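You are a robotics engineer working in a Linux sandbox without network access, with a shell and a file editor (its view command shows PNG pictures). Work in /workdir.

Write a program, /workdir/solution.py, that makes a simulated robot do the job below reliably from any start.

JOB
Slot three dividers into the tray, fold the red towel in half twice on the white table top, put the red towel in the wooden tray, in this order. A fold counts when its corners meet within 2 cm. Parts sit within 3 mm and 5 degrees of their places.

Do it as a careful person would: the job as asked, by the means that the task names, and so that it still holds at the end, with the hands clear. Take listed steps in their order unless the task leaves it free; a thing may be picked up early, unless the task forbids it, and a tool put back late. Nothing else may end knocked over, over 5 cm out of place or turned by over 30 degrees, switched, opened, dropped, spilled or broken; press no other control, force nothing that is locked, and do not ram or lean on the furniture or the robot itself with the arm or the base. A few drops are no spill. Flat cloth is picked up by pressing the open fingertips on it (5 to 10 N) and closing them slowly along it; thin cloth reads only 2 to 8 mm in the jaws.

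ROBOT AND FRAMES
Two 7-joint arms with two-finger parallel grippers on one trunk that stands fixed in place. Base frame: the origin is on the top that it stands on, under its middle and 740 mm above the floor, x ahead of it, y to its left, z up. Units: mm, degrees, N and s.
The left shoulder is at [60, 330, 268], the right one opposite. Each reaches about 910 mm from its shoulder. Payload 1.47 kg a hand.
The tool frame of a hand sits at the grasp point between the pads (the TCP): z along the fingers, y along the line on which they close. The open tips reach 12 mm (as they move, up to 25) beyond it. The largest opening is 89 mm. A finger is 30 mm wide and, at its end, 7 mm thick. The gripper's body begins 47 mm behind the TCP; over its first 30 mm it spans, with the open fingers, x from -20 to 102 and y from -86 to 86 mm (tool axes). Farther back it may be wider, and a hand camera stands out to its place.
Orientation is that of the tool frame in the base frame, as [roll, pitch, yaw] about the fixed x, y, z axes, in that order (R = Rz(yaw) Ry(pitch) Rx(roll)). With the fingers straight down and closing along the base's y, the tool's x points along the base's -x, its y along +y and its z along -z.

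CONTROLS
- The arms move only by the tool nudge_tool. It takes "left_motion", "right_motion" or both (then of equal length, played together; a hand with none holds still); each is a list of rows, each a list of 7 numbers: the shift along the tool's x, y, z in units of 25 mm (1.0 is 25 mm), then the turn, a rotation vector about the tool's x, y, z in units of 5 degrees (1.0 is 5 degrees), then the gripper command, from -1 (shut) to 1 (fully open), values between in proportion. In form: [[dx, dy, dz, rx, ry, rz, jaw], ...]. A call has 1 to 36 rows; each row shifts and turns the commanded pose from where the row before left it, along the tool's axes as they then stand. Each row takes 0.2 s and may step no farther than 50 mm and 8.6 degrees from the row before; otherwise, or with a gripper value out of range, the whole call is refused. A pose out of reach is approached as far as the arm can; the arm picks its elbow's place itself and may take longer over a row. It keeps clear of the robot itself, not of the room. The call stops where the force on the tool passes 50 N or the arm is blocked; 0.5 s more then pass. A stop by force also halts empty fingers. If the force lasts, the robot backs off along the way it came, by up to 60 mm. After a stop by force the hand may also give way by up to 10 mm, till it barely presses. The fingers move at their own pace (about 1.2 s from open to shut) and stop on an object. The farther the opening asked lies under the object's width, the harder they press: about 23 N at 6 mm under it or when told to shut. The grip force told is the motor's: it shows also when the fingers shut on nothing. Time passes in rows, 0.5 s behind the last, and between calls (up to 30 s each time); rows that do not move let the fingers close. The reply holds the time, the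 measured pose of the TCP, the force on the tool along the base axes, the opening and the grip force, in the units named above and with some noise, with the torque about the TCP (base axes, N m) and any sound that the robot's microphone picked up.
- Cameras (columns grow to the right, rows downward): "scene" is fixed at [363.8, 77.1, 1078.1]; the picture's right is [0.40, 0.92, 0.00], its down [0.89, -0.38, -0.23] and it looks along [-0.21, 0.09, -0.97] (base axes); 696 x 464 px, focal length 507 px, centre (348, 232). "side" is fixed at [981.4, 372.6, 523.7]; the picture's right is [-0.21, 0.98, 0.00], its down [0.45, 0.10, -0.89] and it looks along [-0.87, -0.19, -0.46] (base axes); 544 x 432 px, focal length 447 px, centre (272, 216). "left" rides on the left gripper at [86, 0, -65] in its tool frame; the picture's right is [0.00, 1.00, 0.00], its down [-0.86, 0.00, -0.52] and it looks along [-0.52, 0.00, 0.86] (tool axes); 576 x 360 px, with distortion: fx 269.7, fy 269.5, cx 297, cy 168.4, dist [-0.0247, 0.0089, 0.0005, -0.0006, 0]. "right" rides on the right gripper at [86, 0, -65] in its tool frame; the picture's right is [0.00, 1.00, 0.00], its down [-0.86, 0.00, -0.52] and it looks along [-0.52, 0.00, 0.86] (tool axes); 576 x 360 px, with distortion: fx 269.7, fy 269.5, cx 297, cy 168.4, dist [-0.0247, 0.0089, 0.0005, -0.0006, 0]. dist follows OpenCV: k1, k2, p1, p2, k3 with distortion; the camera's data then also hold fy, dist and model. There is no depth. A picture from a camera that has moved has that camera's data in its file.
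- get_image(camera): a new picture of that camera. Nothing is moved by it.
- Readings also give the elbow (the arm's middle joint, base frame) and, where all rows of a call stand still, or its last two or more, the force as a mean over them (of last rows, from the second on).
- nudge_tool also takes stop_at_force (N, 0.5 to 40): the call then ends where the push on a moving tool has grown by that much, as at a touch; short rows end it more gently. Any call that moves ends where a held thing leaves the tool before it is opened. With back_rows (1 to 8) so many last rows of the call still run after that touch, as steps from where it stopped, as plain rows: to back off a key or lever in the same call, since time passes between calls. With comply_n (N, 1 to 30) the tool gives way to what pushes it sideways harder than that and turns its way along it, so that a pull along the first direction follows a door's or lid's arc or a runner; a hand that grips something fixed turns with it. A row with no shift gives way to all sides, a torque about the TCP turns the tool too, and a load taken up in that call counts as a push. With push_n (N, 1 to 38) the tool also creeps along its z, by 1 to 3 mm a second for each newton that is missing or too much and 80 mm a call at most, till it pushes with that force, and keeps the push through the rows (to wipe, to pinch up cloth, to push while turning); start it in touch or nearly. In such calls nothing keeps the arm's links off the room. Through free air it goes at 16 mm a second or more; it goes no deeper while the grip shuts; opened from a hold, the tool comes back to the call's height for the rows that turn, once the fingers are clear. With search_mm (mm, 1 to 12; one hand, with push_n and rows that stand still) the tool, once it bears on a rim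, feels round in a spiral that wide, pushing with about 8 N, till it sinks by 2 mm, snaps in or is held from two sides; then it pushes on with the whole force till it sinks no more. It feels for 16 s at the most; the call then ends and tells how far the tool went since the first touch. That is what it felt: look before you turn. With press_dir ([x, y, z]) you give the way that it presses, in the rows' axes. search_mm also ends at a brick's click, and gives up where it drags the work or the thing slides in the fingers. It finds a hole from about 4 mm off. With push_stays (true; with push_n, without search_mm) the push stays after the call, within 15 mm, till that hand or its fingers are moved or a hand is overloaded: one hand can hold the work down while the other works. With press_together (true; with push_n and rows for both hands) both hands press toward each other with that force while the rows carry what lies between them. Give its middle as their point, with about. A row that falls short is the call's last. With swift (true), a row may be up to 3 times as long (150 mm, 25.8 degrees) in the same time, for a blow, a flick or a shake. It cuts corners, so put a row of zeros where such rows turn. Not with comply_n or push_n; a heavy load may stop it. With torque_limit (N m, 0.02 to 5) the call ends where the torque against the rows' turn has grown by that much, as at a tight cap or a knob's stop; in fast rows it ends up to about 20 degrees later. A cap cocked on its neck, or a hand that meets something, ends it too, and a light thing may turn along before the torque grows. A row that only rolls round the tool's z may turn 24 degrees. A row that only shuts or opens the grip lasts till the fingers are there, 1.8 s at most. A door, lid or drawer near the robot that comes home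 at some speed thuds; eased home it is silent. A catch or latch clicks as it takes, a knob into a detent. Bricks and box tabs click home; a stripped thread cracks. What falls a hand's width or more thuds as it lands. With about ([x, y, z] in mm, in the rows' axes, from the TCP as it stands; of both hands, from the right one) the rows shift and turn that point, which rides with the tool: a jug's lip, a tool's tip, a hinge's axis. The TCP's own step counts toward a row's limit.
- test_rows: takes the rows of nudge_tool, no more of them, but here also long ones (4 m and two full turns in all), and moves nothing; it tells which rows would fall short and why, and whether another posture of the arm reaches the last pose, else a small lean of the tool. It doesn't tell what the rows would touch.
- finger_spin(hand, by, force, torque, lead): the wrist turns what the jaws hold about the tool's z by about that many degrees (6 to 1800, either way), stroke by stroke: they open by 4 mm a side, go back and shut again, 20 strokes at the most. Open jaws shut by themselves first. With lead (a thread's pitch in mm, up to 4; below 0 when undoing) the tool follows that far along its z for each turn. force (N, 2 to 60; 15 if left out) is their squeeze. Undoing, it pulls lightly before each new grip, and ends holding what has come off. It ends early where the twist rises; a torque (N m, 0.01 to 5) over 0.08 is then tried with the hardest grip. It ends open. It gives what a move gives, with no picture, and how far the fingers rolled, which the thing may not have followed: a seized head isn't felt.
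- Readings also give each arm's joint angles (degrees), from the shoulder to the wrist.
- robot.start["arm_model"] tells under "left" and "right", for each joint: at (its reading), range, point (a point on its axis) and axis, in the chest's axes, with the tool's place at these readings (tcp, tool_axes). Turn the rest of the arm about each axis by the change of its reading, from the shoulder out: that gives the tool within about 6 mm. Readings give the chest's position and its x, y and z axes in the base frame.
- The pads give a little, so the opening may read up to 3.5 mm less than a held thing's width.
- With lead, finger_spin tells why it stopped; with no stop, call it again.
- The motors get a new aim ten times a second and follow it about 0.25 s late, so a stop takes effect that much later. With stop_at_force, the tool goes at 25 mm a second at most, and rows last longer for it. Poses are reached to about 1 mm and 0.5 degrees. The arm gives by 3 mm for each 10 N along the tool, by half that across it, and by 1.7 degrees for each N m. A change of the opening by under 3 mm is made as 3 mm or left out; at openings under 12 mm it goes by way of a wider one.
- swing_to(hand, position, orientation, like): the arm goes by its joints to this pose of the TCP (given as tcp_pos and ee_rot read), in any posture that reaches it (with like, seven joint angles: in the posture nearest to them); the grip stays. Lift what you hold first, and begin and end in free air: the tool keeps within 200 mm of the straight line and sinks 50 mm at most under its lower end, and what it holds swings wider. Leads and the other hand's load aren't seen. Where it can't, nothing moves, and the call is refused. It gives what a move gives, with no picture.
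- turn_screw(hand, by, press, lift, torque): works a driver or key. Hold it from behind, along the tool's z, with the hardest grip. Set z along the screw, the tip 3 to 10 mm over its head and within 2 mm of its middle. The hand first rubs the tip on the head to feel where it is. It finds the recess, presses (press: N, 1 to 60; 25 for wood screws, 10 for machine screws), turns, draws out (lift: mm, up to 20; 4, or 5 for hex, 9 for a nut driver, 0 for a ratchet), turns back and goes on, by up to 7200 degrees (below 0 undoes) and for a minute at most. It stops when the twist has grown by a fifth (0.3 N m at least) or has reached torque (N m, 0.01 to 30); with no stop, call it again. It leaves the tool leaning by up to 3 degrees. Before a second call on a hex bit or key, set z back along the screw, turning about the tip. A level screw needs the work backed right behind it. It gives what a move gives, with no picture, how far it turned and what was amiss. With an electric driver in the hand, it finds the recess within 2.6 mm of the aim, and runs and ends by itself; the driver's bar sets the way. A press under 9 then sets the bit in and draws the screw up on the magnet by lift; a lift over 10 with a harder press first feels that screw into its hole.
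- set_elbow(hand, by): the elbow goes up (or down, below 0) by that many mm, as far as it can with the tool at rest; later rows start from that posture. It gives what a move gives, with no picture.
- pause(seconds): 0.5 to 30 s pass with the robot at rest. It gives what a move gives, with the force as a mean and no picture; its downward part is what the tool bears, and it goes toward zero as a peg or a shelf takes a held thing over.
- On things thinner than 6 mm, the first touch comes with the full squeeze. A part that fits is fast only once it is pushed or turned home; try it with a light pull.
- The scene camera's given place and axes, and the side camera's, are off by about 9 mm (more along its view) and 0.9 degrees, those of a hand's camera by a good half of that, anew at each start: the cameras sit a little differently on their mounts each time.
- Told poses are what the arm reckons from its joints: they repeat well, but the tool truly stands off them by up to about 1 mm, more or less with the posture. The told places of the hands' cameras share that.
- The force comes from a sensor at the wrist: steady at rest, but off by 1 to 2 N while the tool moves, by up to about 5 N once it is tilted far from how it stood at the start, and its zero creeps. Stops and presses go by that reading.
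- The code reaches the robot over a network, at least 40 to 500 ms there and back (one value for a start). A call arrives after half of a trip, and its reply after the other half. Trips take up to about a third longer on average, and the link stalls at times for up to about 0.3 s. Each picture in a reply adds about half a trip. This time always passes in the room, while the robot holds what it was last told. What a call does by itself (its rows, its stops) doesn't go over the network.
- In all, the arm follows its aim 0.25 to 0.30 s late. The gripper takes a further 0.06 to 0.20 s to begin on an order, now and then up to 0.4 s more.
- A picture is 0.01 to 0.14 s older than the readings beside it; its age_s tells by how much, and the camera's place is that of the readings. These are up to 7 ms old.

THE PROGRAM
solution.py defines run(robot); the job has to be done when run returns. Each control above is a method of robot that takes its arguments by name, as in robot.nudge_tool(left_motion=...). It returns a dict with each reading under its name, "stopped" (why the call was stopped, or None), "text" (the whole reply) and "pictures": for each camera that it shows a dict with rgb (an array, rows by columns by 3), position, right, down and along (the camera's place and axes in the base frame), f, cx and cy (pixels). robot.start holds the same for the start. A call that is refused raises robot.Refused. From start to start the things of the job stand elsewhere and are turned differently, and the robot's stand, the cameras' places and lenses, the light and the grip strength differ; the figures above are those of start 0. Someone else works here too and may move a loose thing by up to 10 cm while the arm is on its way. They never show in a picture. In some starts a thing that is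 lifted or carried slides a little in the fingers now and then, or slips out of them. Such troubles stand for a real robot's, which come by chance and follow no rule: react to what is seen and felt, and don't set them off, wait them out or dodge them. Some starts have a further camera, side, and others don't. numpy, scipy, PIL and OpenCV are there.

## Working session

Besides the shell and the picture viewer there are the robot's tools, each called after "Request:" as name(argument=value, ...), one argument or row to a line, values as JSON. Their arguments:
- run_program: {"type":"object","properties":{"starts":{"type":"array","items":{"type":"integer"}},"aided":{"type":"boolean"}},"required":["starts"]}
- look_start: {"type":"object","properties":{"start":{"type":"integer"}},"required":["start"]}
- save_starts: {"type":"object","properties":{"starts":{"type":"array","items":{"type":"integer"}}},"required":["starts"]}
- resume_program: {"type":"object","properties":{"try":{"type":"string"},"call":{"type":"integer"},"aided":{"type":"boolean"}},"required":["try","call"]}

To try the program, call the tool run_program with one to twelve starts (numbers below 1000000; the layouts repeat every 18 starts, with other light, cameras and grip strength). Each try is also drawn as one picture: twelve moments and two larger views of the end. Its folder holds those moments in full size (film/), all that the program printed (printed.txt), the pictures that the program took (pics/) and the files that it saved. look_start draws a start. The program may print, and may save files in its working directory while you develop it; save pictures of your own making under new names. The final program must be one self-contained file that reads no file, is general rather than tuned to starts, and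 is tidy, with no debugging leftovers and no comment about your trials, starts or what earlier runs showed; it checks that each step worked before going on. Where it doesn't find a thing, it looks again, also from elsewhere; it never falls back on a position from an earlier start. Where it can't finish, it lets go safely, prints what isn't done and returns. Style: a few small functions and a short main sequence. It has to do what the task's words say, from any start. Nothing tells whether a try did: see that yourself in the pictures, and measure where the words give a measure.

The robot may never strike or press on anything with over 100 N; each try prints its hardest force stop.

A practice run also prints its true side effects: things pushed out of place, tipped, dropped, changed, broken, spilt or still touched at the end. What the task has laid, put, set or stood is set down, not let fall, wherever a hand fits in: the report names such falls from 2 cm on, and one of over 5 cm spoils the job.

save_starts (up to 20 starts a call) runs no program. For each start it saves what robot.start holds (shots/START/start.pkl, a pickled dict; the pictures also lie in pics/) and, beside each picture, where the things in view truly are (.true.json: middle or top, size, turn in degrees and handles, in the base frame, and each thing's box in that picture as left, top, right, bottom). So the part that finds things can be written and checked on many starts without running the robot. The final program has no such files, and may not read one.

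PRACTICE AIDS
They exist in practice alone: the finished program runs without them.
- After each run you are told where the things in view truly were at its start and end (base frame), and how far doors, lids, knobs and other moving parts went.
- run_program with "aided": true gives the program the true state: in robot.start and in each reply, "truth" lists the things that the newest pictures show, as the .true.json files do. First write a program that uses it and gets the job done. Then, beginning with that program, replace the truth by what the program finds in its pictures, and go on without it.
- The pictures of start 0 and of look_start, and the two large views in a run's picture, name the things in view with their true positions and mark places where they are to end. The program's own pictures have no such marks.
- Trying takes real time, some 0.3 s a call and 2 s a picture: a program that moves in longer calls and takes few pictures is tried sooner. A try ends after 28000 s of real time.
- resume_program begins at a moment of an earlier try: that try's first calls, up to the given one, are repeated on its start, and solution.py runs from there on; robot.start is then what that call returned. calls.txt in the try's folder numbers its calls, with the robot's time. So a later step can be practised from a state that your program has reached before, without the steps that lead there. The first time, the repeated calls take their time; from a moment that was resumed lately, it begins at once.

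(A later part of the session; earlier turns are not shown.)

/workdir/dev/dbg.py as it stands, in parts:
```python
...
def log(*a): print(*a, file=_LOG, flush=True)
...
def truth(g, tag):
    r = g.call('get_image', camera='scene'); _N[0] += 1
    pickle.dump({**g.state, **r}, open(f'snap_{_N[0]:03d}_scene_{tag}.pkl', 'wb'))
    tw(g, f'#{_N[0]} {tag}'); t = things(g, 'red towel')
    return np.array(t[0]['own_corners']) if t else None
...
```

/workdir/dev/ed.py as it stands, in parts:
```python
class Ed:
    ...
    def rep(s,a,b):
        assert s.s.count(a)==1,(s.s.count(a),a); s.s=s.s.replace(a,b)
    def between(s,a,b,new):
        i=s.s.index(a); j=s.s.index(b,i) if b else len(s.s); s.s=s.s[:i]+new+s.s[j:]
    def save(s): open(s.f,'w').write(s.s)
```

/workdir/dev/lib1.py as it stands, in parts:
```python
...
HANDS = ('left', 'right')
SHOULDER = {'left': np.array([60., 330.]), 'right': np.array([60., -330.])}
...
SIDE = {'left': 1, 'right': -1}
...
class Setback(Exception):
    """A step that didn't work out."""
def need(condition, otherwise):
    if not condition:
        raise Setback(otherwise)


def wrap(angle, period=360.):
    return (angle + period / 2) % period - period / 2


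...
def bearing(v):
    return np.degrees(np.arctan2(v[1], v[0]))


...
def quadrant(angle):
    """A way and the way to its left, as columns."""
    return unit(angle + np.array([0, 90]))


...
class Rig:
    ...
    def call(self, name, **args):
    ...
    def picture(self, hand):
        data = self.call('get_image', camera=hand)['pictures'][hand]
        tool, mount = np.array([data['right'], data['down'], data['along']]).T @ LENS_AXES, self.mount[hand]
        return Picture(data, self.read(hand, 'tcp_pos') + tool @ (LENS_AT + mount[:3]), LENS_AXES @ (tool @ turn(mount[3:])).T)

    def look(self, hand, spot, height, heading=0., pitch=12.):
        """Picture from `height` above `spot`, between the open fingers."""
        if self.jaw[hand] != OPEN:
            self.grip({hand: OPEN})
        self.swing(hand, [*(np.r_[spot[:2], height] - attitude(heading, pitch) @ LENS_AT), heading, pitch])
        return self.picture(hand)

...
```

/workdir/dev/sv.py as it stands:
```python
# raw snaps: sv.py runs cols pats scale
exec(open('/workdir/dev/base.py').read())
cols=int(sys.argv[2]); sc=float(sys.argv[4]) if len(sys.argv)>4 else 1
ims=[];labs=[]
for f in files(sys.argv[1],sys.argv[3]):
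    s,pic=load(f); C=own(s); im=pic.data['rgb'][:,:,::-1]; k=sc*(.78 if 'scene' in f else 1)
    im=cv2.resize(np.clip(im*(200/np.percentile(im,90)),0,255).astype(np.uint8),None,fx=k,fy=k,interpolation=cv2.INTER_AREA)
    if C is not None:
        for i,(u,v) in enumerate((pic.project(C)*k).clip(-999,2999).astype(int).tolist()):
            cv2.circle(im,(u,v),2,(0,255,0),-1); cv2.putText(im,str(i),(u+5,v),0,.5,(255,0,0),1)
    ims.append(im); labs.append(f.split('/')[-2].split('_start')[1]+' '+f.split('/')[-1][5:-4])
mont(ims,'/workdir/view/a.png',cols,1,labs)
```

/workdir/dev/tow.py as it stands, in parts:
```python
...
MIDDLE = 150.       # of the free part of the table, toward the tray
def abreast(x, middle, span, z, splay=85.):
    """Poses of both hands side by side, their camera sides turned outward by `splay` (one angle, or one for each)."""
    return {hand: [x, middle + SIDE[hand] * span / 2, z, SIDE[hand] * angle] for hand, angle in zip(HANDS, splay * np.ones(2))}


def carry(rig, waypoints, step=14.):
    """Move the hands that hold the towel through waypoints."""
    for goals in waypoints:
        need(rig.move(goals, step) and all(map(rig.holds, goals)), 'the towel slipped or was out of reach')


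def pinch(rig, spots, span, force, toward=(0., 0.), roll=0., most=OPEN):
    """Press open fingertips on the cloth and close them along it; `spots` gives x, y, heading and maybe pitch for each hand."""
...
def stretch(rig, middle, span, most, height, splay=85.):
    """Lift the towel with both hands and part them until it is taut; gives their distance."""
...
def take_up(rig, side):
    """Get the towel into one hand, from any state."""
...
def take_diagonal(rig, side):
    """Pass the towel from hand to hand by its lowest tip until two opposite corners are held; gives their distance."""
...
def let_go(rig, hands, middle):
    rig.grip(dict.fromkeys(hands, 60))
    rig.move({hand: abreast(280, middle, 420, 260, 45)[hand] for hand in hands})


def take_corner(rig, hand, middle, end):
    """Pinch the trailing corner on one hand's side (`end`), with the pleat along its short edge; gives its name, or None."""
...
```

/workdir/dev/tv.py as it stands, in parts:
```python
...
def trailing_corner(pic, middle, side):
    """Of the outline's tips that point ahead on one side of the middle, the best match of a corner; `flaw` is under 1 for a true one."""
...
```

```bash
cd /workdir; cat dev/x27.py dev/x25.py dev/dbg.py dev/ed.py dev/mk.sh dev/tl.sh; cat dev/div.py
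```

```text
_take_up, _take_diagonal, _first = take_up, take_diagonal, [1]
def take_up(rig, side):
    if not _first: _take_up(rig, side)
def take_diagonal(rig, side):
    return _first.pop() * 524 if _first else _take_diagonal(rig, side)
@guarded
def run(robot):
    rig = resumed(robot); side = 1; log('RESUMED')
    try:
        packet = fold_towel(rig, side); log('FOLDED', is_neat(packet[0], 1), _C[0])
        tray = inspect_tray(rig, Tray(np.array([222., 550.]), 180.))[0]
        log('STOWED', is_neat(stow_towel(rig, tray, *packet), 1))
    except Setback as e:
        log('SETBACK', e); truth(rig, 'setback')
@guarded
def run(robot):
    rig = Rig(robot); rig.truth = robot.start.get('truth', [])
    rig.calibrate()
    tray = slot_dividers(rig, find_tray(rig)); log('DIVIDERS', rig.state['t'], _C[0])
    side = int(np.sign(tray.middle[1]))
    for attempt in range(1):
        log('ATTEMPT', attempt, rig.state['t'], _C[0])
        try:
            packet = fold_towel(rig, side); log('FOLDED', is_neat(packet[0], 1), _C[0])
            tray = inspect_tray(rig, tray)[0]
            log('STOWED', is_neat(stow_towel(rig, tray, *packet), 1))
            break
        except Setback as e:
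            log('SETBACK', e); truth(rig, 'setback')


import pickle, json, time, sys
np.set_printoptions(precision=1, suppress=True, linewidth=200)
_LOG = open('log.txt', 'w'); _N = [0]; _C = [0]
np.set_printoptions(legacy='1.25')
def log(*a): print(*a, file=_LOG, flush=True)
def things(rig, name): return [t for t in getattr(rig, 'truth', []) if t['name'] == name]
def tw(rig, tag=''):
    t = things(rig, 'red towel')
    log('  T', tag, 't', rig.state['t'], 'call', _C[0], t and (np.array(t[0]['own_corners']).astype(int).tolist(), t[0]['lies_open'], t[0]['top_z'], 'spread', int(np.linalg.norm(np.array(t[0]['own_corners'])[:, None] - t[0]['own_corners'], axis=2).max())))
_picture = Rig.picture
def _saved(rig, hand, tag=None):
    pic = _picture(rig, hand); _N[0] += 1
    f = sys._getframe(1)
    while f.f_code.co_name in ('look', 'view', 'survey', '<dictcomp>', '<listcomp>'): f = f.f_back
    tag = tag or f.f_code.co_name.replace('_', '')
    pickle.dump({**rig.state, 'pictures': {hand: pic.data}, 'truth': getattr(rig, 'truth', []), 'place': (pic.position, pic.axes)}, open(f'snap_{_N[0]:03d}_{hand}_{tag}.pkl', 'wb'))
    log('  P', _N[0], tag, 'call', _C[0]) if any(k in tag for k in ('tray', 'divider', 'lookouts')) else tw(rig, f'#{_N[0]} {tag}')
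    return pic
Rig.picture = _saved
def show(rig, tag=''):
    log('  S', tag, 't', rig.state['t'], 'call', _C[0], *[f"| {h[0]} {rig.pose(h).round().astype(int)} F{rig.state[h+'_wrist_force']} w{rig.state[h+'_gripper_width']}" for h in HANDS], (rig.state['stopped'] or '')[:60])
def resumed(robot):
    g = Rig(robot); start = int(__import__('os').getcwd().split('start')[-1])
    S0 = pickle.load(open(f'/workdir/shots/{start}/start.pkl', 'rb'))
    robot.start['arm_model'] = S0['arm_model']
    g.mount = {h: find_mount([S0['pictures'][h]])[0] for h in HANDS}
    g.jaw = {h: (0 if g.read(h, 'grasp_force') > 5 else float(g.read(h, 'gripper_width'))) for h in HANDS}
    return g
_call = Rig.call
def _logged(self, name, **args):
    _C[0] += 1
    r = _call(self, name, **args)
    if 'truth' in r: self.truth = r['truth']
    for h in HANDS:
        if h + '_elbow' in r and r[h + '_elbow'][0] < -160: log('ELBOW', name, h, r[h + '_elbow'], [int(v) for v in r[h + '_joint angles']])
    if r.get('stopped') and 'as was asked' not in r['stopped']: log('STOP', r.get('t'), r['stopped'][:150])
    for line in r.get('text', '').split('\n'):
        if ('short' in line or 'out of reach' in line) and name != 'get_image': log('SHORT', r.get('t'), line[:200])
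    return r
Rig.call = _logged
def truth(g, tag):
    r = g.call('get_image', camera='scene'); _N[0] += 1
    pickle.dump({**g.state, **r}, open(f'snap_{_N[0]:03d}_scene_{tag}.pkl', 'wb'))
    tw(g, f'#{_N[0]} {tag}'); t = things(g, 'red towel')
    return np.array(t[0]['own_corners']) if t else None
def guarded(f):
    def run(robot):
        try: f(robot)
        except Exception:
            import traceback; log(traceback.format_exc()[-1500:]); print('crashed')
    return run
START = int(__import__('os').getcwd().split('start')[-1]) if 'start' in __import__('os').getcwd() else -1
def variant():
    n = json.load(open('/workdir/dev/var.json')); json.dump(n + 1, open('/workdir/dev/var.json', 'w')); log('VARIANT', n)
    return n
def dv(rig, hand=None):
    for t in things(rig, 'tray divider') + [t for t in things(rig, 'wooden tray') if 'centre' in t]:
        if hand and t['name'] == 'tray divider' and t['centre'][2] < 60: continue
        log('   true', t['name'][:4], t['centre'], t['yaw'], t['tilt'], hand and t['name'] == 'tray divider' and rig.axes(hand).T @ (t['centre'] - rig.read(hand, 'tcp_pos')) or '' if False else (rig.axes(hand).T @ (t['centre'] - rig.read(hand, 'tcp_pos')) if hand else ''))
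class Ed:
    def __init__(s,n): s.f=f'/workdir/dev/{n}.py'; s.s=open(s.f).read()
    def rep(s,a,b):
        assert s.s.count(a)==1,(s.s.count(a),a); s.s=s.s.replace(a,b)
    def between(s,a,b,new):
        i=s.s.index(a); j=s.s.index(b,i) if b else len(s.s); s.s=s.s[:i]+new+s.s[j:]
    def save(s): open(s.f,'w').write(s.s)
#!/bin/bash
cd /workdir; cat dev/lib1.py dev/cam.py dev/tv.py dev/dv.py dev/dbg.py $(for f in "$@"; do echo dev/$f.py; done) > solution.py; python3 -m py_compile solution.py && python3 -m pyflakes solution.py 2>/dev/null | grep undefined
#!/bin/bash
# towel log
for d in /workdir/runs/$1; do echo == $(basename $d); sed -n '/^DIVIDERS\|^ATTEMPT\|^RESUMED/,$p' $d/log.txt | grep -vE "takelowest|^stripe|S air|S pinched|${2:-zzzz}" | sed -e 's/array//g; s/F\[[^]]*\]//g; s/  */ /g; s/\([0-9]\.[0-9][0-9]\)[0-9]*/\1/g; s/, /,/g' | sed "s, t [0-9.]* call, c,; s,| [lr] \[ *320.-*480.400[^w]*w[0-9.]*,," | cut -c1-${3:-150}; done


# ---------------------------------------------------------------- handling the dividers
# `side` is 1 where the tray stands on the left and -1 where it stands on the right.
CARRY = 200.    # height at which a divider clears all things, even if it hangs askew


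def lookouts(rig, side):
    """Pictures from high up that cover the table between them."""
    near, far = HANDS[::side]
    for hand, x, y in ((near, 390, -40), (near, 380, 330), (near, 330, 620), (near, 520, 100), (far, 390, -330)):
        rig.stand_clear(OTHER[hand])
        yield rig.look(hand, [x, y * side], 450)


def find_tray(rig):
    for x in (400, 330, 480):
        for hand in HANDS:
            tray = see_tray(rig.look(hand, [x, 480 * SIDE[hand]], 500))
            if tray:
                return see_tray(rig.look(hand, tray.middle + [0, 60 * SIDE[hand]], 420, 90 * SIDE[hand])) or tray
    raise Setback('the tray is not in view')


def inspect_tray(rig, tray):
    """The tray as it stands now, the dividers that are seated in it by their slots, and the picture."""
    side = int(np.sign(tray.middle[1]))
    for height in (330, 450, 330, 330):
        above = in_slot(tray, SLOTS[1]).middle + in_slot(tray, 0).axes @ [60, 0, 0]
        pic = rig.look(HANDS[::side][0], above, height, 90 * side)
        seen = see_tray(pic, tray)
        if seen and np.linalg.norm(seen.middle - tray.middle) < 25:
            return seen, {slot: in_slot(seen, slot) for slot in SLOTS if is_seated(pic, in_slot(seen, slot))}, pic
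        tray = seen or find_tray(rig)
    raise Setback('the tray is not in view')


def pose_for(hold, middle, axes):
    """The tool's pose that holds a divider that way; `axes` are the divider's length, the way between the fingers and the way along them."""
    return pose_of(hold.hand, middle + axes @ [hold.offset, 0, -20 if hold.by_edges else -25], axes @ turn([0, hold.pitch, 0]))


def best_grasp(side, divider):
    """How to take a divider, and the tool's pose for it: by its edges if it lies flat, else by its faces."""
    by_edges, found = abs(divider.axes[2, 1]) > .7, []
    hands, down = HANDS[::-side if by_edges else side], divider.axes[:, 1 if by_edges else 2]
    for (offset, pitch), hand, way in product(((30, 0), (60, 0), (80, -20)), hands, (1, -1)):
        x, z, hold = divider.axes[:, 0] * way, down * -np.sign(down[2]), Hold(hand, offset, pitch, by_edges)
        pose = pose_for(hold, divider.middle, np.c_[x, np.cross(z, x), z])
        wrist, camera = backed(pose, 180)[:2], pose[:2] + 105 * x[:2]
        own, twist = wrist - SHOULDER[hand], abs(wrap(pose[3] - bearing(wrist - SHOULDER[hand])))
        room = min(0, np.hypot(*own) - 215, 700 - np.hypot(*own), np.linalg.norm(wrist - SHOULDER[OTHER[hand]]) - 148, 2 * (145 - twist),
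                   np.hypot(*wrist) - 140, max(wrist[0] - 65, wrist[1] * SIDE[hand]),
                   *[np.linalg.norm(point - post) - 105 for post in (0, *SHOULDER.values()) for point in (camera, pose[:2])])
        found.append((hands.index(hand) + offset / 100 - pitch / 10 + twist / 1000 - room, hold, pose))
    return min(found, key=lambda grasp: grasp[0])[1:]


def locate_divider(rig, side, patch, seated):
    """Look at a divider from right above it, and from both sides too if it doesn't stand upright."""
    near, far = HANDS[::side]
    hand = near if np.linalg.norm(patch[0] - SHOULDER[near]) < 720 else far
    rig.stand_clear(OTHER[hand])

    def view(across):
        ahead = wrap(heading, 180) if np.linalg.norm(spot - SHOULDER[hand]) > 300 else heading_near(heading, bearing(spot - SHOULDER[hand]))
        return rig.look(hand, spot + quadrant(ahead) @ [30, across], 260, ahead, 20)

    for _ in range(3):
        spot, heading, _ = patch
        pic = view(0)
        patch = spot_divider(pic, spot, 260, seated, .004) or spot_divider(pic, spot, 260, seated)
        need(patch, 'a divider was lost from view')
        if np.linalg.norm(patch[0] - spot) < 12 and abs(wrap(patch[1] - heading, 180)) < 15:
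            break
    spot, heading, width = patch
    if width < 25:
        return fit_divider([pic], np.r_[spot, 29], attitude(heading), (14, 7, 3, 2), [.02, .05, 3, 9, 3, .05, .1])
    pics = [pic, view(70), view(-70)]
    fits = [fit_divider(pics, pic.hit(pic.project(np.r_[spot, 30]), z)[0], attitude(heading, 0, roll), (22, 12, 6, 3, 2), [.02] * 6 + [9])
            for z in (5, 30, 55) for roll in (-45, 0, 45, 90)]
    return max(fits, key=lambda fit: fit.share)


def backed(pose, distance):
    return np.r_[pose[:3] - distance * attitude(*pose[3:])[:, 2], pose[3:]]


def bring(rig, hand, *poses, arc=False):
    for pose in poses:
        need(rig.move({hand: pose}, 35, arc) and rig.holds(hand), 'a divider slipped or was out of reach')


def hand_over(rig, hold):
    """Pass a divider to the other hand, which takes it by its faces at the free end."""
    giver, taken = hold.hand, Hold(OTHER[hold.hand], 62, 0, False)
    rig.park(taken.hand)
    pose = pose_for(hold, np.array([310, 0, 150]), attitude(180, 0, 45 * hold.by_edges * SIDE[giver]))
    bring(rig, giver, [300, 0, CARRY, rig.pose(giver)[3], hold.pitch], pose)
    for _ in range(3):
        held = held_divider(rig.picture(giver), rig.read(giver, 'tcp_pos'), rig.axes(giver), hold)
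        log('to hand over', held.middle, angles_of(held.axes), held.share); dv(rig) #D
        x, z = -held.axes[:, 0], held.axes[:, 2] * -np.sign(held.axes[2, 2])
        pose = pose_for(taken, held.middle, np.c_[x, np.cross(z, x), z])
        rig.grip({taken.hand: 50})
        rig.swing(taken.hand, backed(pose, 80) + [40, 0, 0, 0, 0, 0])
        rig.move({taken.hand: backed(pose, 60)})
        if rig.move({taken.hand: pose}, 15, stop_at_force=8):
            rig.grip({taken.hand: 0})
        show(rig, 'handed') #D
        if rig.holds(taken.hand):
            withdraw(rig, giver, 70 if hold.by_edges else 40)
            return taken
        withdraw(rig, taken.hand, 50)
        need(rig.holds(giver), 'a divider slipped')
    raise Setback('a divider was missed by the other hand')


def withdraw(rig, hand, opening):
    """Open a hand and take it away from the other one."""
    rig.grip({hand: opening})
    rig.move({hand: backed(rig.pose(hand), 70)}, 25)
    rig.move({hand: [300, 160 * SIDE[hand], 300, rig.pose(hand)[3]]})
    rig.stand_clear(hand)


def fetch_divider(rig, side, pic, seated):
    """Get a divider that isn't seated into the hand on the tray's side, upright and held by its faces."""
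    near, far = HANDS[::side]
    patches = (spot_divider(pic, pic.hit([[297, 168]], 30)[0, :2], 460, seated) for pic in chain([pic], lookouts(rig, side)))
    patch = next(filter(None, patches), None)
    need(patch, 'no further divider is in view')
    divider = locate_divider(rig, side, patch, seated)
    hold, pose = best_grasp(side, divider)
    hand, width, opening = (hold.hand, 47, 64) if hold.by_edges else (hold.hand, 6, 26)
    log('divider', divider.middle, divider.share, hold, pose); dv(rig) #D
    rig.stand_clear(OTHER[hand])
    rig.jaw[hand] = opening
    rig.swing(hand, backed(pose, 90))
    need(rig.move({hand: backed(pose, 40)}, 25), 'a divider is out of reach')
    rig.move({hand: backed(pose, -3 * hold.by_edges)}, 5 if hold.by_edges else 12, stop_at_force=3 if hold.by_edges else 6)
    if hold.by_edges:
        rig.move({hand: backed(rig.pose(hand), 3)})
    rig.grip({hand: 0})
    show(rig, 'gripped') #D
    if abs(rig.read(hand, 'gripper_width') - width) > 4:
        rig.grip({hand: opening})
    rig.shift(hand, CARRY, 20)
    need(rig.holds(hand), 'a divider was missed')
    while hold.by_edges or hold.pitch or hold.hand == far:
        hold = hand_over(rig, hold)
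    return hold


def insert_divider(rig, hold, tray, slot):
    """Lower the held divider into a slot; where it lands on a rim or rib, lift it, look again and try a little to the side."""
    hand, side, lever = hold.hand, SIDE[hold.hand], 0
    if rig.pose(hand)[1] * side < 200:
        bring(rig, hand, [360, 220 * side, CARRY, 10 * side], arc=True)
    for along, across in ((0, 0), (0, 0), (1.5, 0), (0, 1.7), (0, -1.7), (3, 0), (1.5, 3), (1.5, -3)):
        for _ in range(3):
            place, known = in_slot(tray, slot), tray
            rig.swing(hand, [*(place.middle[:2] + 30 * place.axes[:2, 0]), CARRY, bearing(place.axes[:, 0]), 10])
            need(rig.holds(hand), 'a divider slipped')
            pic = rig.picture(hand)
            tray = see_tray(pic, known)
            need(tray, 'the tray was lost from view')
            if np.linalg.norm(tray.middle - known.middle) < 10:
                break
        tcp, axes, place = rig.read(hand, 'tcp_pos'), rig.axes(hand), in_slot(tray, slot)
        held = held_divider(pic, tcp, axes, hold)
        log('held', axes.T @ (held.middle - tcp), Rotation.from_matrix(axes.T @ held.axes).as_rotvec(degrees=True), held.share, 'place', place.middle); dv(rig, hand) #D
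        need(held.share > .5 and (tcp - held.middle) @ held.axes[:, 2] > -41 and abs(held.axes[:, 0] @ axes[:, 2]) < .25, 'a divider slid in the fingers')
        back = place.axes @ held.axes.T
        seat = place.middle + place.axes @ [-along * np.sign(lever), across, 0] + back @ (tcp - held.middle)
        above, below = (pose_of(hand, seat + [0, 0, z], back @ axes) for z in (44, -4))
        bring(rig, hand, above, above)
        log('above', rig.pose(hand) - above) #D
        before = rig.read(hand, 'wrist_torque')
        rig.move({hand: below}, 4, stop_at_force=10)
        lever = (rig.read(hand, 'wrist_torque') - before) @ place.axes[:, 1]
        show(rig, 'down %.1f lever %.2f' % (rig.pose(hand)[2] - seat[2], lever)) #D
        if rig.pose(hand)[2] < seat[2] + 8 or not rig.holds(hand):
            return rig.grip({hand: 22})
        rig.move({hand: above}, 15)
    raise Setback('a divider did not go into its slot')


def set_down(rig, hand, tray):
    """Stand a held divider on the tray's free floor, or else lower it to the table's middle, and let go."""
    if SIDE[hand] * tray.middle[1] > 0 and rig.read(hand, 'gripper_width') < 10:
        heading = heading_near(tray.heading, 0)
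        pose = [*(tray.middle - 55 * unit(tray.heading) + 35 * unit(heading)), CARRY, heading]
    else:
        pose = [320, 120 * np.sign(tray.middle[1]), CARRY, -40 * SIDE[hand]]
    rig.shift(hand, CARRY)
    rig.swing(hand, pose)
    if rig.holds(hand):
        rig.shift(hand, 20, 5, stop_at_force=6)
        show(rig, 'set down') #D
        rig.grip({hand: rig.read(hand, 'gripper_width') + 20})


def slot_dividers(rig, tray):
    """Fill the tray's slots; gives the tray as it stands then."""
    side = int(np.sign(tray.middle[1]))
    for _ in range(14):
        for hand in HANDS:
            if rig.pose(hand)[2] < 140:
                rig.shift(hand, 150, 20)
        rig.stand_clear(HANDS[::side][1])
        tray, seated, pic = inspect_tray(rig, tray)
        if len(seated) == len(SLOTS):
            return tray
        try:
            hold = fetch_divider(rig, side, pic, list(seated.values()))
            insert_divider(rig, hold, tray, next(slot for slot in SLOTS if slot not in seated))
        except Setback as setback:
            log('SETBACK', setback, rig.state['t'], _C[0]) #D
            for hand in rig.holders():
                set_down(rig, hand, tray)
    raise Setback('the dividers are not all in their slots')
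```

```bash
cd /workdir/dev; cp tow.py tow8.py; cp tv.py tv8.py; python3 - <<'E'
from ed import Ed
e=Ed('tow')
e.between('def abreast','def carry','''def abreast(x, middle, span, z, splay=85.):
    """Poses of both hands side by side, their camera sides turned outward by `splay`; height and splay may be given for each."""
    return {hand: [x, middle + SIDE[hand] * span / 2, height, SIDE[hand] * angle]
            for hand, height, angle in zip(HANDS, z * np.ones(2), splay * np.ones(2))}


''')
e.between('def take_corner','def front_end','''def take_corner(rig, hand, middle, end):
    """Pinch the trailing corner on one hand's side (`end`), with the pleat along its short edge; gives its name, or None.

    The hand on that side comes with its wrist wound outward, for the turn that it will have to make.
    """
    for opening, force, flaw in ((40, 7, 1.4), (46, 9, 1.7), (52, 10, 1.7)):
        corner = trailing_corner(rig.look(hand, [400, middle + 60 * SIDE[end]], 240, 0, 15), middle, SIDE[end])
        log('corner', corner) #D
        if corner.flaw > flaw:
            return None
        heading = wrap(corner.inward + 180 - 45 * SIDE[end])
        inset = np.array([20, 10 + opening / 2]) + .7 * max(0, corner.gap - 5)
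        spot = corner.point - quadrant(heading) @ (inset * [1, SIDE[end]])
        if hand == end:
            azimuth = bearing(spot - SHOULDER[hand])
            heading = azimuth + np.clip(heading + 180 * SIDE[hand] - azimuth, -168, 168)
        if pinch(rig, {hand: [*spot, heading]}, opening, force):
            return corner.name


def take_edge(rig, side):
    """Get the ends of a short edge into the hands; gives the name of each hand's corner and the hand that took its corner first.

    A tip taken in the air is twisted, so each hand swaps it for a corner that trails flat as the towel is drawn onto the table.
    The far hand is to hold an even corner: those stick out a little and stay flat, as the second fold needs it.
    """
    (near, far), middle = HANDS[::side], 140 * side
    for _ in range(5):
        take_up(rig, side)
        span = take_diagonal(rig, side)
        carry(rig, [abreast(350, middle, span - 34, 400)], 25)
        carry(rig, [abreast(x, middle, span, z) for x, z in ((545, 305), (300, 172), (260, 130))], 18)
        seen = min((trailing_corner(rig.picture(hand), middle, SIDE[hand]) for hand in HANDS), key=lambda corner: corner.flaw)
        log('prelook', seen) #D
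        first, second = (near, far) if seen.name % 2 else (far, near)
        carry(rig, [abreast(195, middle, span, 75)], 18)
        let_go(rig, [first], middle)
        if take_corner(rig, first, middle, first) is None:
            continue
        rise = 170 * (np.array(HANDS) == second)
        carry(rig, [abreast(300, middle, 320, 200)], 25)
        span = np.sqrt(stretch(rig, middle, 340, 420, 400) ** 2 - 170 ** 2)
        carry(rig, [abreast(545, middle, span, 320 + rise)], 20)
        truth(rig, 'long') #D
        carry(rig, [abreast(x, middle, span, z) for x, z in ((300, 180 + rise), (195, 85 + rise), (195, 85))], 18)
        let_go(rig, [second], middle)
        name = take_corner(rig, second, middle, first)
        if name is not None and name % 2 == (second == near):
            return {second: name, first: name ^ 1}, first
    raise Setback('a short edge was not caught')


def lay_out(rig, middle, first):
    """Lay the towel, held by a short edge, flat on the table; the hand that took its corner first turns along with it."""
    splay = np.where(np.array(HANDS) == first, -85, 85)
    carry(rig, [abreast(350, middle, 230, 250, splay)], 25)
    span = stretch(rig, middle, 270, 330, 480, splay)
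    need(span < 324, 'a long edge was taken for a short one')
    carry(rig, [abreast(550, middle, span, 462, splay)], 20)
    rig.call('pause', seconds=1.5)
    truth(rig, 'curtain') #D
    carry(rig, [abreast(x, middle, span, z, splay) for x, z in ((545, 420), (190, 70))], 28)
    let_go(rig, HANDS, middle)


''')
e.rep("names, keeper = take_edge(rig, side)","names, first = take_edge(rig, side)")
e.rep("lay_out(rig, MIDDLE * side, keeper)","lay_out(rig, MIDDLE * side, first)")
e.save()
e=Ed('tv')
e.between('def hem_corner','def stripe_place','')
e.save()
E
cd ..; dev/mk.sh div tow x27
```

```text
(no output)
```

Request:
resume_program(
  try="094_start10",
  call=132,
  aided=true,
)

```text
start 10: the program ran to its end; ended at 563 s after 163 calls; force stops 0; side effects: none; picture: runs/107_start10/film.png
truly, at the start (base frame, mm): tray divider middle [296.0, -152.0, 30.0], turned 173.0 degrees; tray divider middle [301.0, -112.0, 30.0], turned 173.0 degrees; tray divider middle [306.0, -72.0, 30.0], turned 173.0 degrees; red towel middle [234.0, 74.0, 20.0], its own corners [[328.0, 141.0, 1.0], [240.0, 188.0, 23.0], [83.0, 20.0, 1.0], [293.0, -11.0, 3.0]], 26% lying open; white table top top [100.0, 200.0, 0.0], turned 90.0 degrees; wooden tray top [274.0, 550.0, 6.0], turned 90.0 degrees; wooden tray middle [222.0, 550.0, 20.0], turned 90.0 degrees; slotted block middle [301.0, -112.0, 11.0], turned 173.0 degrees
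truly, at the end (base frame, mm): tray divider middle [145.0, 551.0, 30.0], turned -90.0 degrees; tray divider middle [110.0, 552.0, 30.0], turned -90.0 degrees; tray divider middle [74.0, 551.0, 30.0], turned -90.0 degrees; red towel middle [335.0, 540.0, 25.0], its own corners [[464.0, 532.0, -12.0], [401.0, 599.0, 8.0], [376.0, 632.0, 15.0], [459.0, 532.0, 0.0]], 28% lying open; white table top top [100.0, 200.0, 0.0], turned 90.0 degrees; wooden tray top [275.0, 551.0, 6.0], turned 90.0 degrees; wooden tray middle [222.0, 551.0, 20.0], turned 90.0 degrees
```

```bash
cd /workdir; dev/tl.sh '107*' zzz 220; ls runs/107_start10 | head -80
```

```text
== 107_start10
RESUMED
 T #1 <genexpr> c 5 ([[398,198,1],[259,415,121],[405,86,1],[260,-127,129]],0.34,147.0,'spread',542)
 T #2 <genexpr> c 6 ([[398,198,1],[259,415,121],[405,86,1],[260,-127,129]],0.34,147.0,'spread',542)
prelook Corner(point=([399.7,80.8]),inward=175.88,name=2,flaw=0.69,gap=2.82)
 T #3 takecorner c 12 ([[395,202,1],[194,414,65],[400,85,1],[130,-96,1]],0.55,90.0,'spread',517)
corner Corner(point=([397.9,85.5]),inward=173.04,name=2,flaw=0.64,gap=0.0)
 S closed c 17 | l [195 402 75 85 0 0] w2.0 | r [ 365 99 26 -114 0 0] w1.6 
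 T #4 takecorner c 21 ([[395,202,1],[194,414,65],[402,88,1],[145,-98,1]],0.54,90.0,'spread',518)
corner Corner(point=([408.4,87.3]),inward=171.23,name=2,flaw=1.19,gap=8.48)
 S closed c 26 | l [195 402 75 85 0 0] w2.0 | r [ 371 105 26 -114 0 0] w2.8 
 S taut 370 c 34 | l [350 325 401 85 0 0] w2.0 | r [350 -45 401 -85 0 0] w2.4 
 T #5 long c 36 ([[479,360,192],[546,305,485],[556,-12,280],[562,17,29]],0.13,492.0,'spread',539)
 T #6 takecorner c 44 ([[204,337,1],[205,328,23],[203,-13,43],[422,6,1]],0.6,73.0,'spread',396)
corner Corner(point=([419.7,8.4]),inward=154.71,name=3,flaw=0.54,gap=0.0)
 S closed c 49 | l [392 28 26 20 0 0] w4.0 | r [194 -21 85 -85 1 0] w2.4 
names {'left': 3,'right': 2} 50
 S taut 282 c 54 | l [349 290 480 85 0 0] w2.4 | r [350 9 480 85 0 0] w2.4 
 T #7 curtain c 57 ([[556,306,52],[550,-5,55],[552,8,416],[562,311,420]],0.07,455.0,'spread',482)
 T #8 firstfold c 66 ([[454,322,-103],[453,2,-108],[146,22,10],[210,319,3]],0.67,28.0,'spread',444)
front 452.0 -0.45
 T #9 frontend c 68 ([[454,322,-103],[453,2,-108],[146,22,10],[210,319,3]],0.67,28.0,'spread',444)
seeming 73.99
ends {'left': ([334.6,291. ]),'right': ([338.9,21. ])} 0.91 315.03
 S closed c 76 | l [341 291 26 91 0 0] w2.4 | r [345 23 27 -89 0 0] w2.4 
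 S taut 277 c 80 | l [350 288 270 85 0 0] w2.4 | r [350 12 271 -85 0 0] w2.4 
 T #10 double c 83 ([[522,312,23],[522,-9,25],[516,-7,29],[506,314,24]],0.06,243.0,'spread',323)
 T #11 secondfold c 92 ([[407,319,2],[415,-3,2],[410,-2,1],[406,321,1]],0.51,8.0,'spread',324)
rect [304.4 153.6] 1.44 [212.3 320.5] 0.98
 S closed c 99 | l [212 26 27 180 0 1] w7.6 | r [373 34 29 1 -10 -1] w6.8 
 S again c 103 | l [211 30 27 180 0 1] w6.8 | r [373 34 29 1 -10 -1] w6.8 
 T #12 secondfold c 106 ([[426,270,2],[403,-2,82],[403,8,69],[424,272,1]],0.44,94.0,'spread',286)
behind 0.0
 T #13 secondfold c 110 ([[430,198,2],[403,79,71],[404,88,59],[428,200,1]],0.3,83.0,'spread',142)
 T #14 secondfold c 111 ([[430,198,2],[403,79,71],[404,88,59],[428,200,1]],0.3,83.0,'spread',142)
seen {'left': ([211.,213.]),'right': ([428.,200.])} bite 38.19
 T #15 seepacket c 121 ([[430,199,2],[429,194,18],[426,170,24],[428,201,1]],0.26,25.0,'spread',38)
packet [322.2 126.8] -3.91 [205.4 155.2] 0.97 [429.6 197.1] [ 0. 10.5] 1.15
 T #16 seepacket c 129 ([[429,207,2],[431,206,14],[430,192,18],[428,208,1]],0.26,24.0,'spread',23)
packet [324.2 131.7] -2.45 [205. 157.2] 0.98 [430.5 205.8] [ 1.5 12. ] 0.50
 T #17 seepacket c 137 ([[430,207,2],[431,208,11],[430,199,16],[428,208,1]],0.26,23.0,'spread',17)
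packet [324.4 133.4] -2.09 [205.4 155.3] 0.98 [430.4 207.2] [1.5 6. ] 0.48
FOLDED True 137
 P 18 inspecttray call 140
tray 0.81 [220. 550.] 0
rim [221.05,551.13,0.01] 0.66
seated 1.0 -96.0 98.0
seated 1.0 -96.0 99.0
seated 1.0 -96.0 98.0
 S closed c 146 | l [286 134 29 88 0 0] w3.2  
 T #19 hanging c 150 ([[423,157,2],[410,182,55],[430,189,82],[427,152,1]],0.1,244.0,'spread',89)
 T #20 laid c 158 ([[462,532,-11],[401,589,8],[378,628,14],[458,532,1]],0.27,67.0,'spread',129)
 T #21 seepacket c 163 ([[464,532,-12],[401,599,8],[376,632,15],[459,532,0]],0.28,65.0,'spread',135)
packet [324.5 534.9] 3.22 [239.4 190.5] 0.78 [440.7 607.2] [ 1.2 24.2] 2.15
STOWED False
calls.txt
film
film.png
log.txt
pics
printed.txt
snap_001_left_<genexpr>.pkl
snap_002_right_<genexpr>.pkl
snap_003_right_takecorner.pkl
snap_004_right_takecorner.pkl
snap_005_scene_long.pkl
snap_006_left_takecorner.pkl
snap_007_scene_curtain.pkl
snap_008_left_firstfold.pkl
snap_009_left_frontend.pkl
snap_010_scene_double.pkl
snap_011_left_secondfold.pkl
snap_012_right_secondfold.pkl
snap_013_left_secondfold.pkl
snap_014_right_secondfold.pkl
snap_015_left_seepacket.pkl
snap_016_left_seepacket.pkl
snap_017_left_seepacket.pkl
snap_018_left_inspecttray.pkl
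snap_019_scene_hanging.pkl
snap_020_scene_laid.pkl
snap_021_left_seepacket.pkl
solution.py
```

View /workdir/runs/107_start10/film.png

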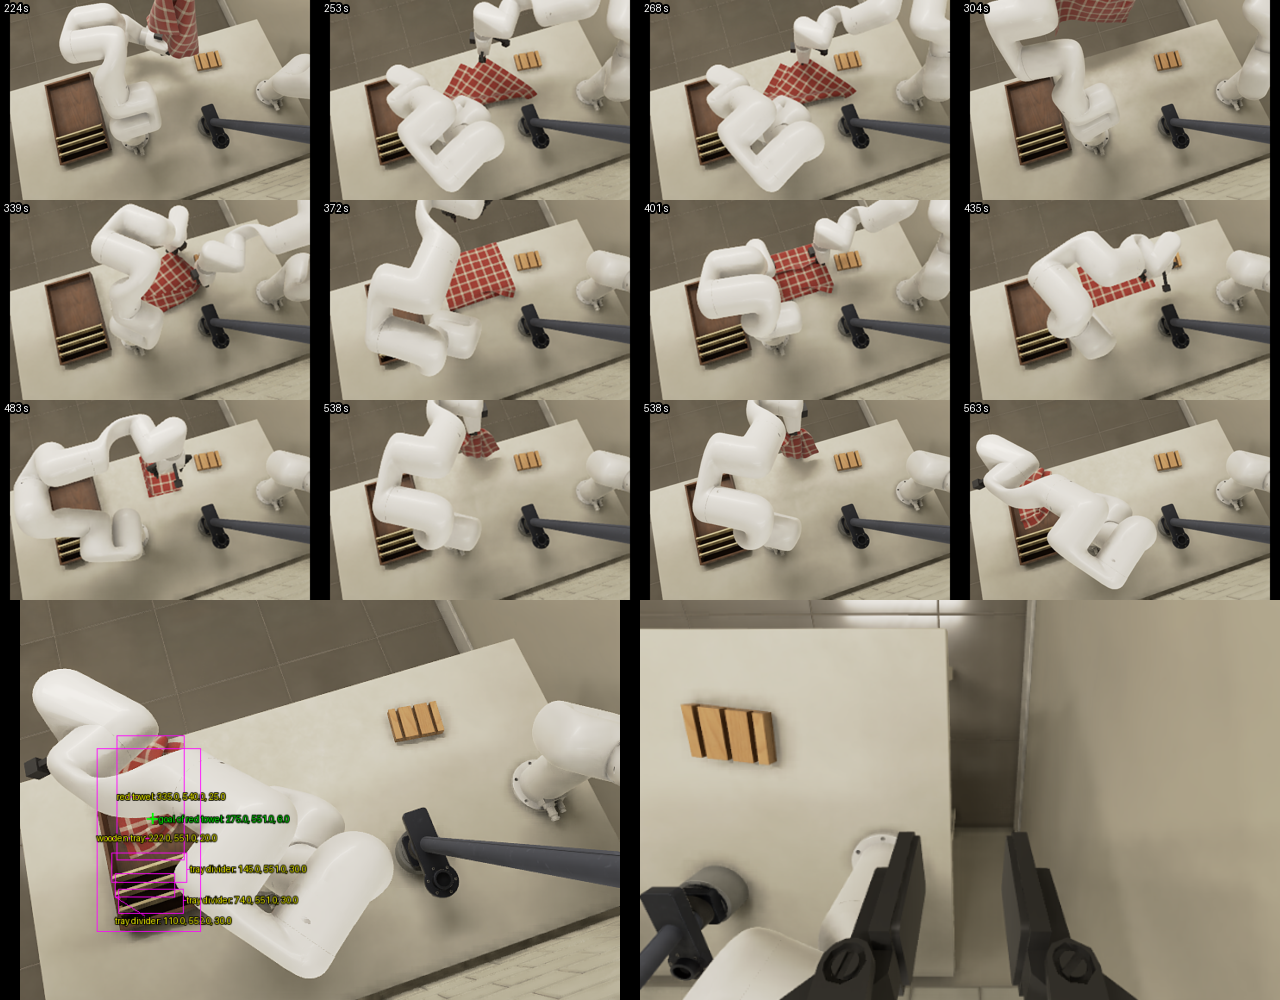

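```bash
cd /workdir/dev; python sv.py '107*' 3 '005_,006_,007_,008_,011_,015_,017_,019_,020_' ; grep -n "" ../runs/107_start10/calls.txt | sed -n '260,300p' | cut -c1-150
```

```text
260:260 500.7 s swing_to
261:261 500.8 s get_image
262:262 502.7 s swing_to
263:263 504.8 s nudge_tool
264:264 506.5 s nudge_tool
265:265 509.4 s nudge_tool
266:266 510.7 s nudge_tool
267:267 512.8 s nudge_tool
268:268 514.3 s swing_to
269:269 514.5 s get_image
270:270 516.8 s swing_to
271:271 518.8 s swing_to
272:272 518.9 s get_image
273:273 521.2 s swing_to
274:274 523.1 s swing_to
275:275 524.4 s nudge_tool
276:276 526.7 s nudge_tool
277:277 528.2 s nudge_tool
278:278 531.5 s nudge_tool
279:279 532.8 s nudge_tool
280:280 534.9 s nudge_tool
281:281 537.7 s nudge_tool
282:282 537.9 s get_image
283:283 540.4 s nudge_tool
284:284 543.7 s nudge_tool
285:285 545.0 s nudge_tool
286:286 547.5 s nudge_tool
287:287 549.9 s nudge_tool
288:288 552.0 s nudge_tool
289:289 553.8 s nudge_tool
290:290 553.9 s get_image
291:291 556.6 s nudge_tool
292:292 558.9 s nudge_tool
293:293 560.6 s nudge_tool
294:294 562.3 s swing_to
295:295 562.4 s get_image
```

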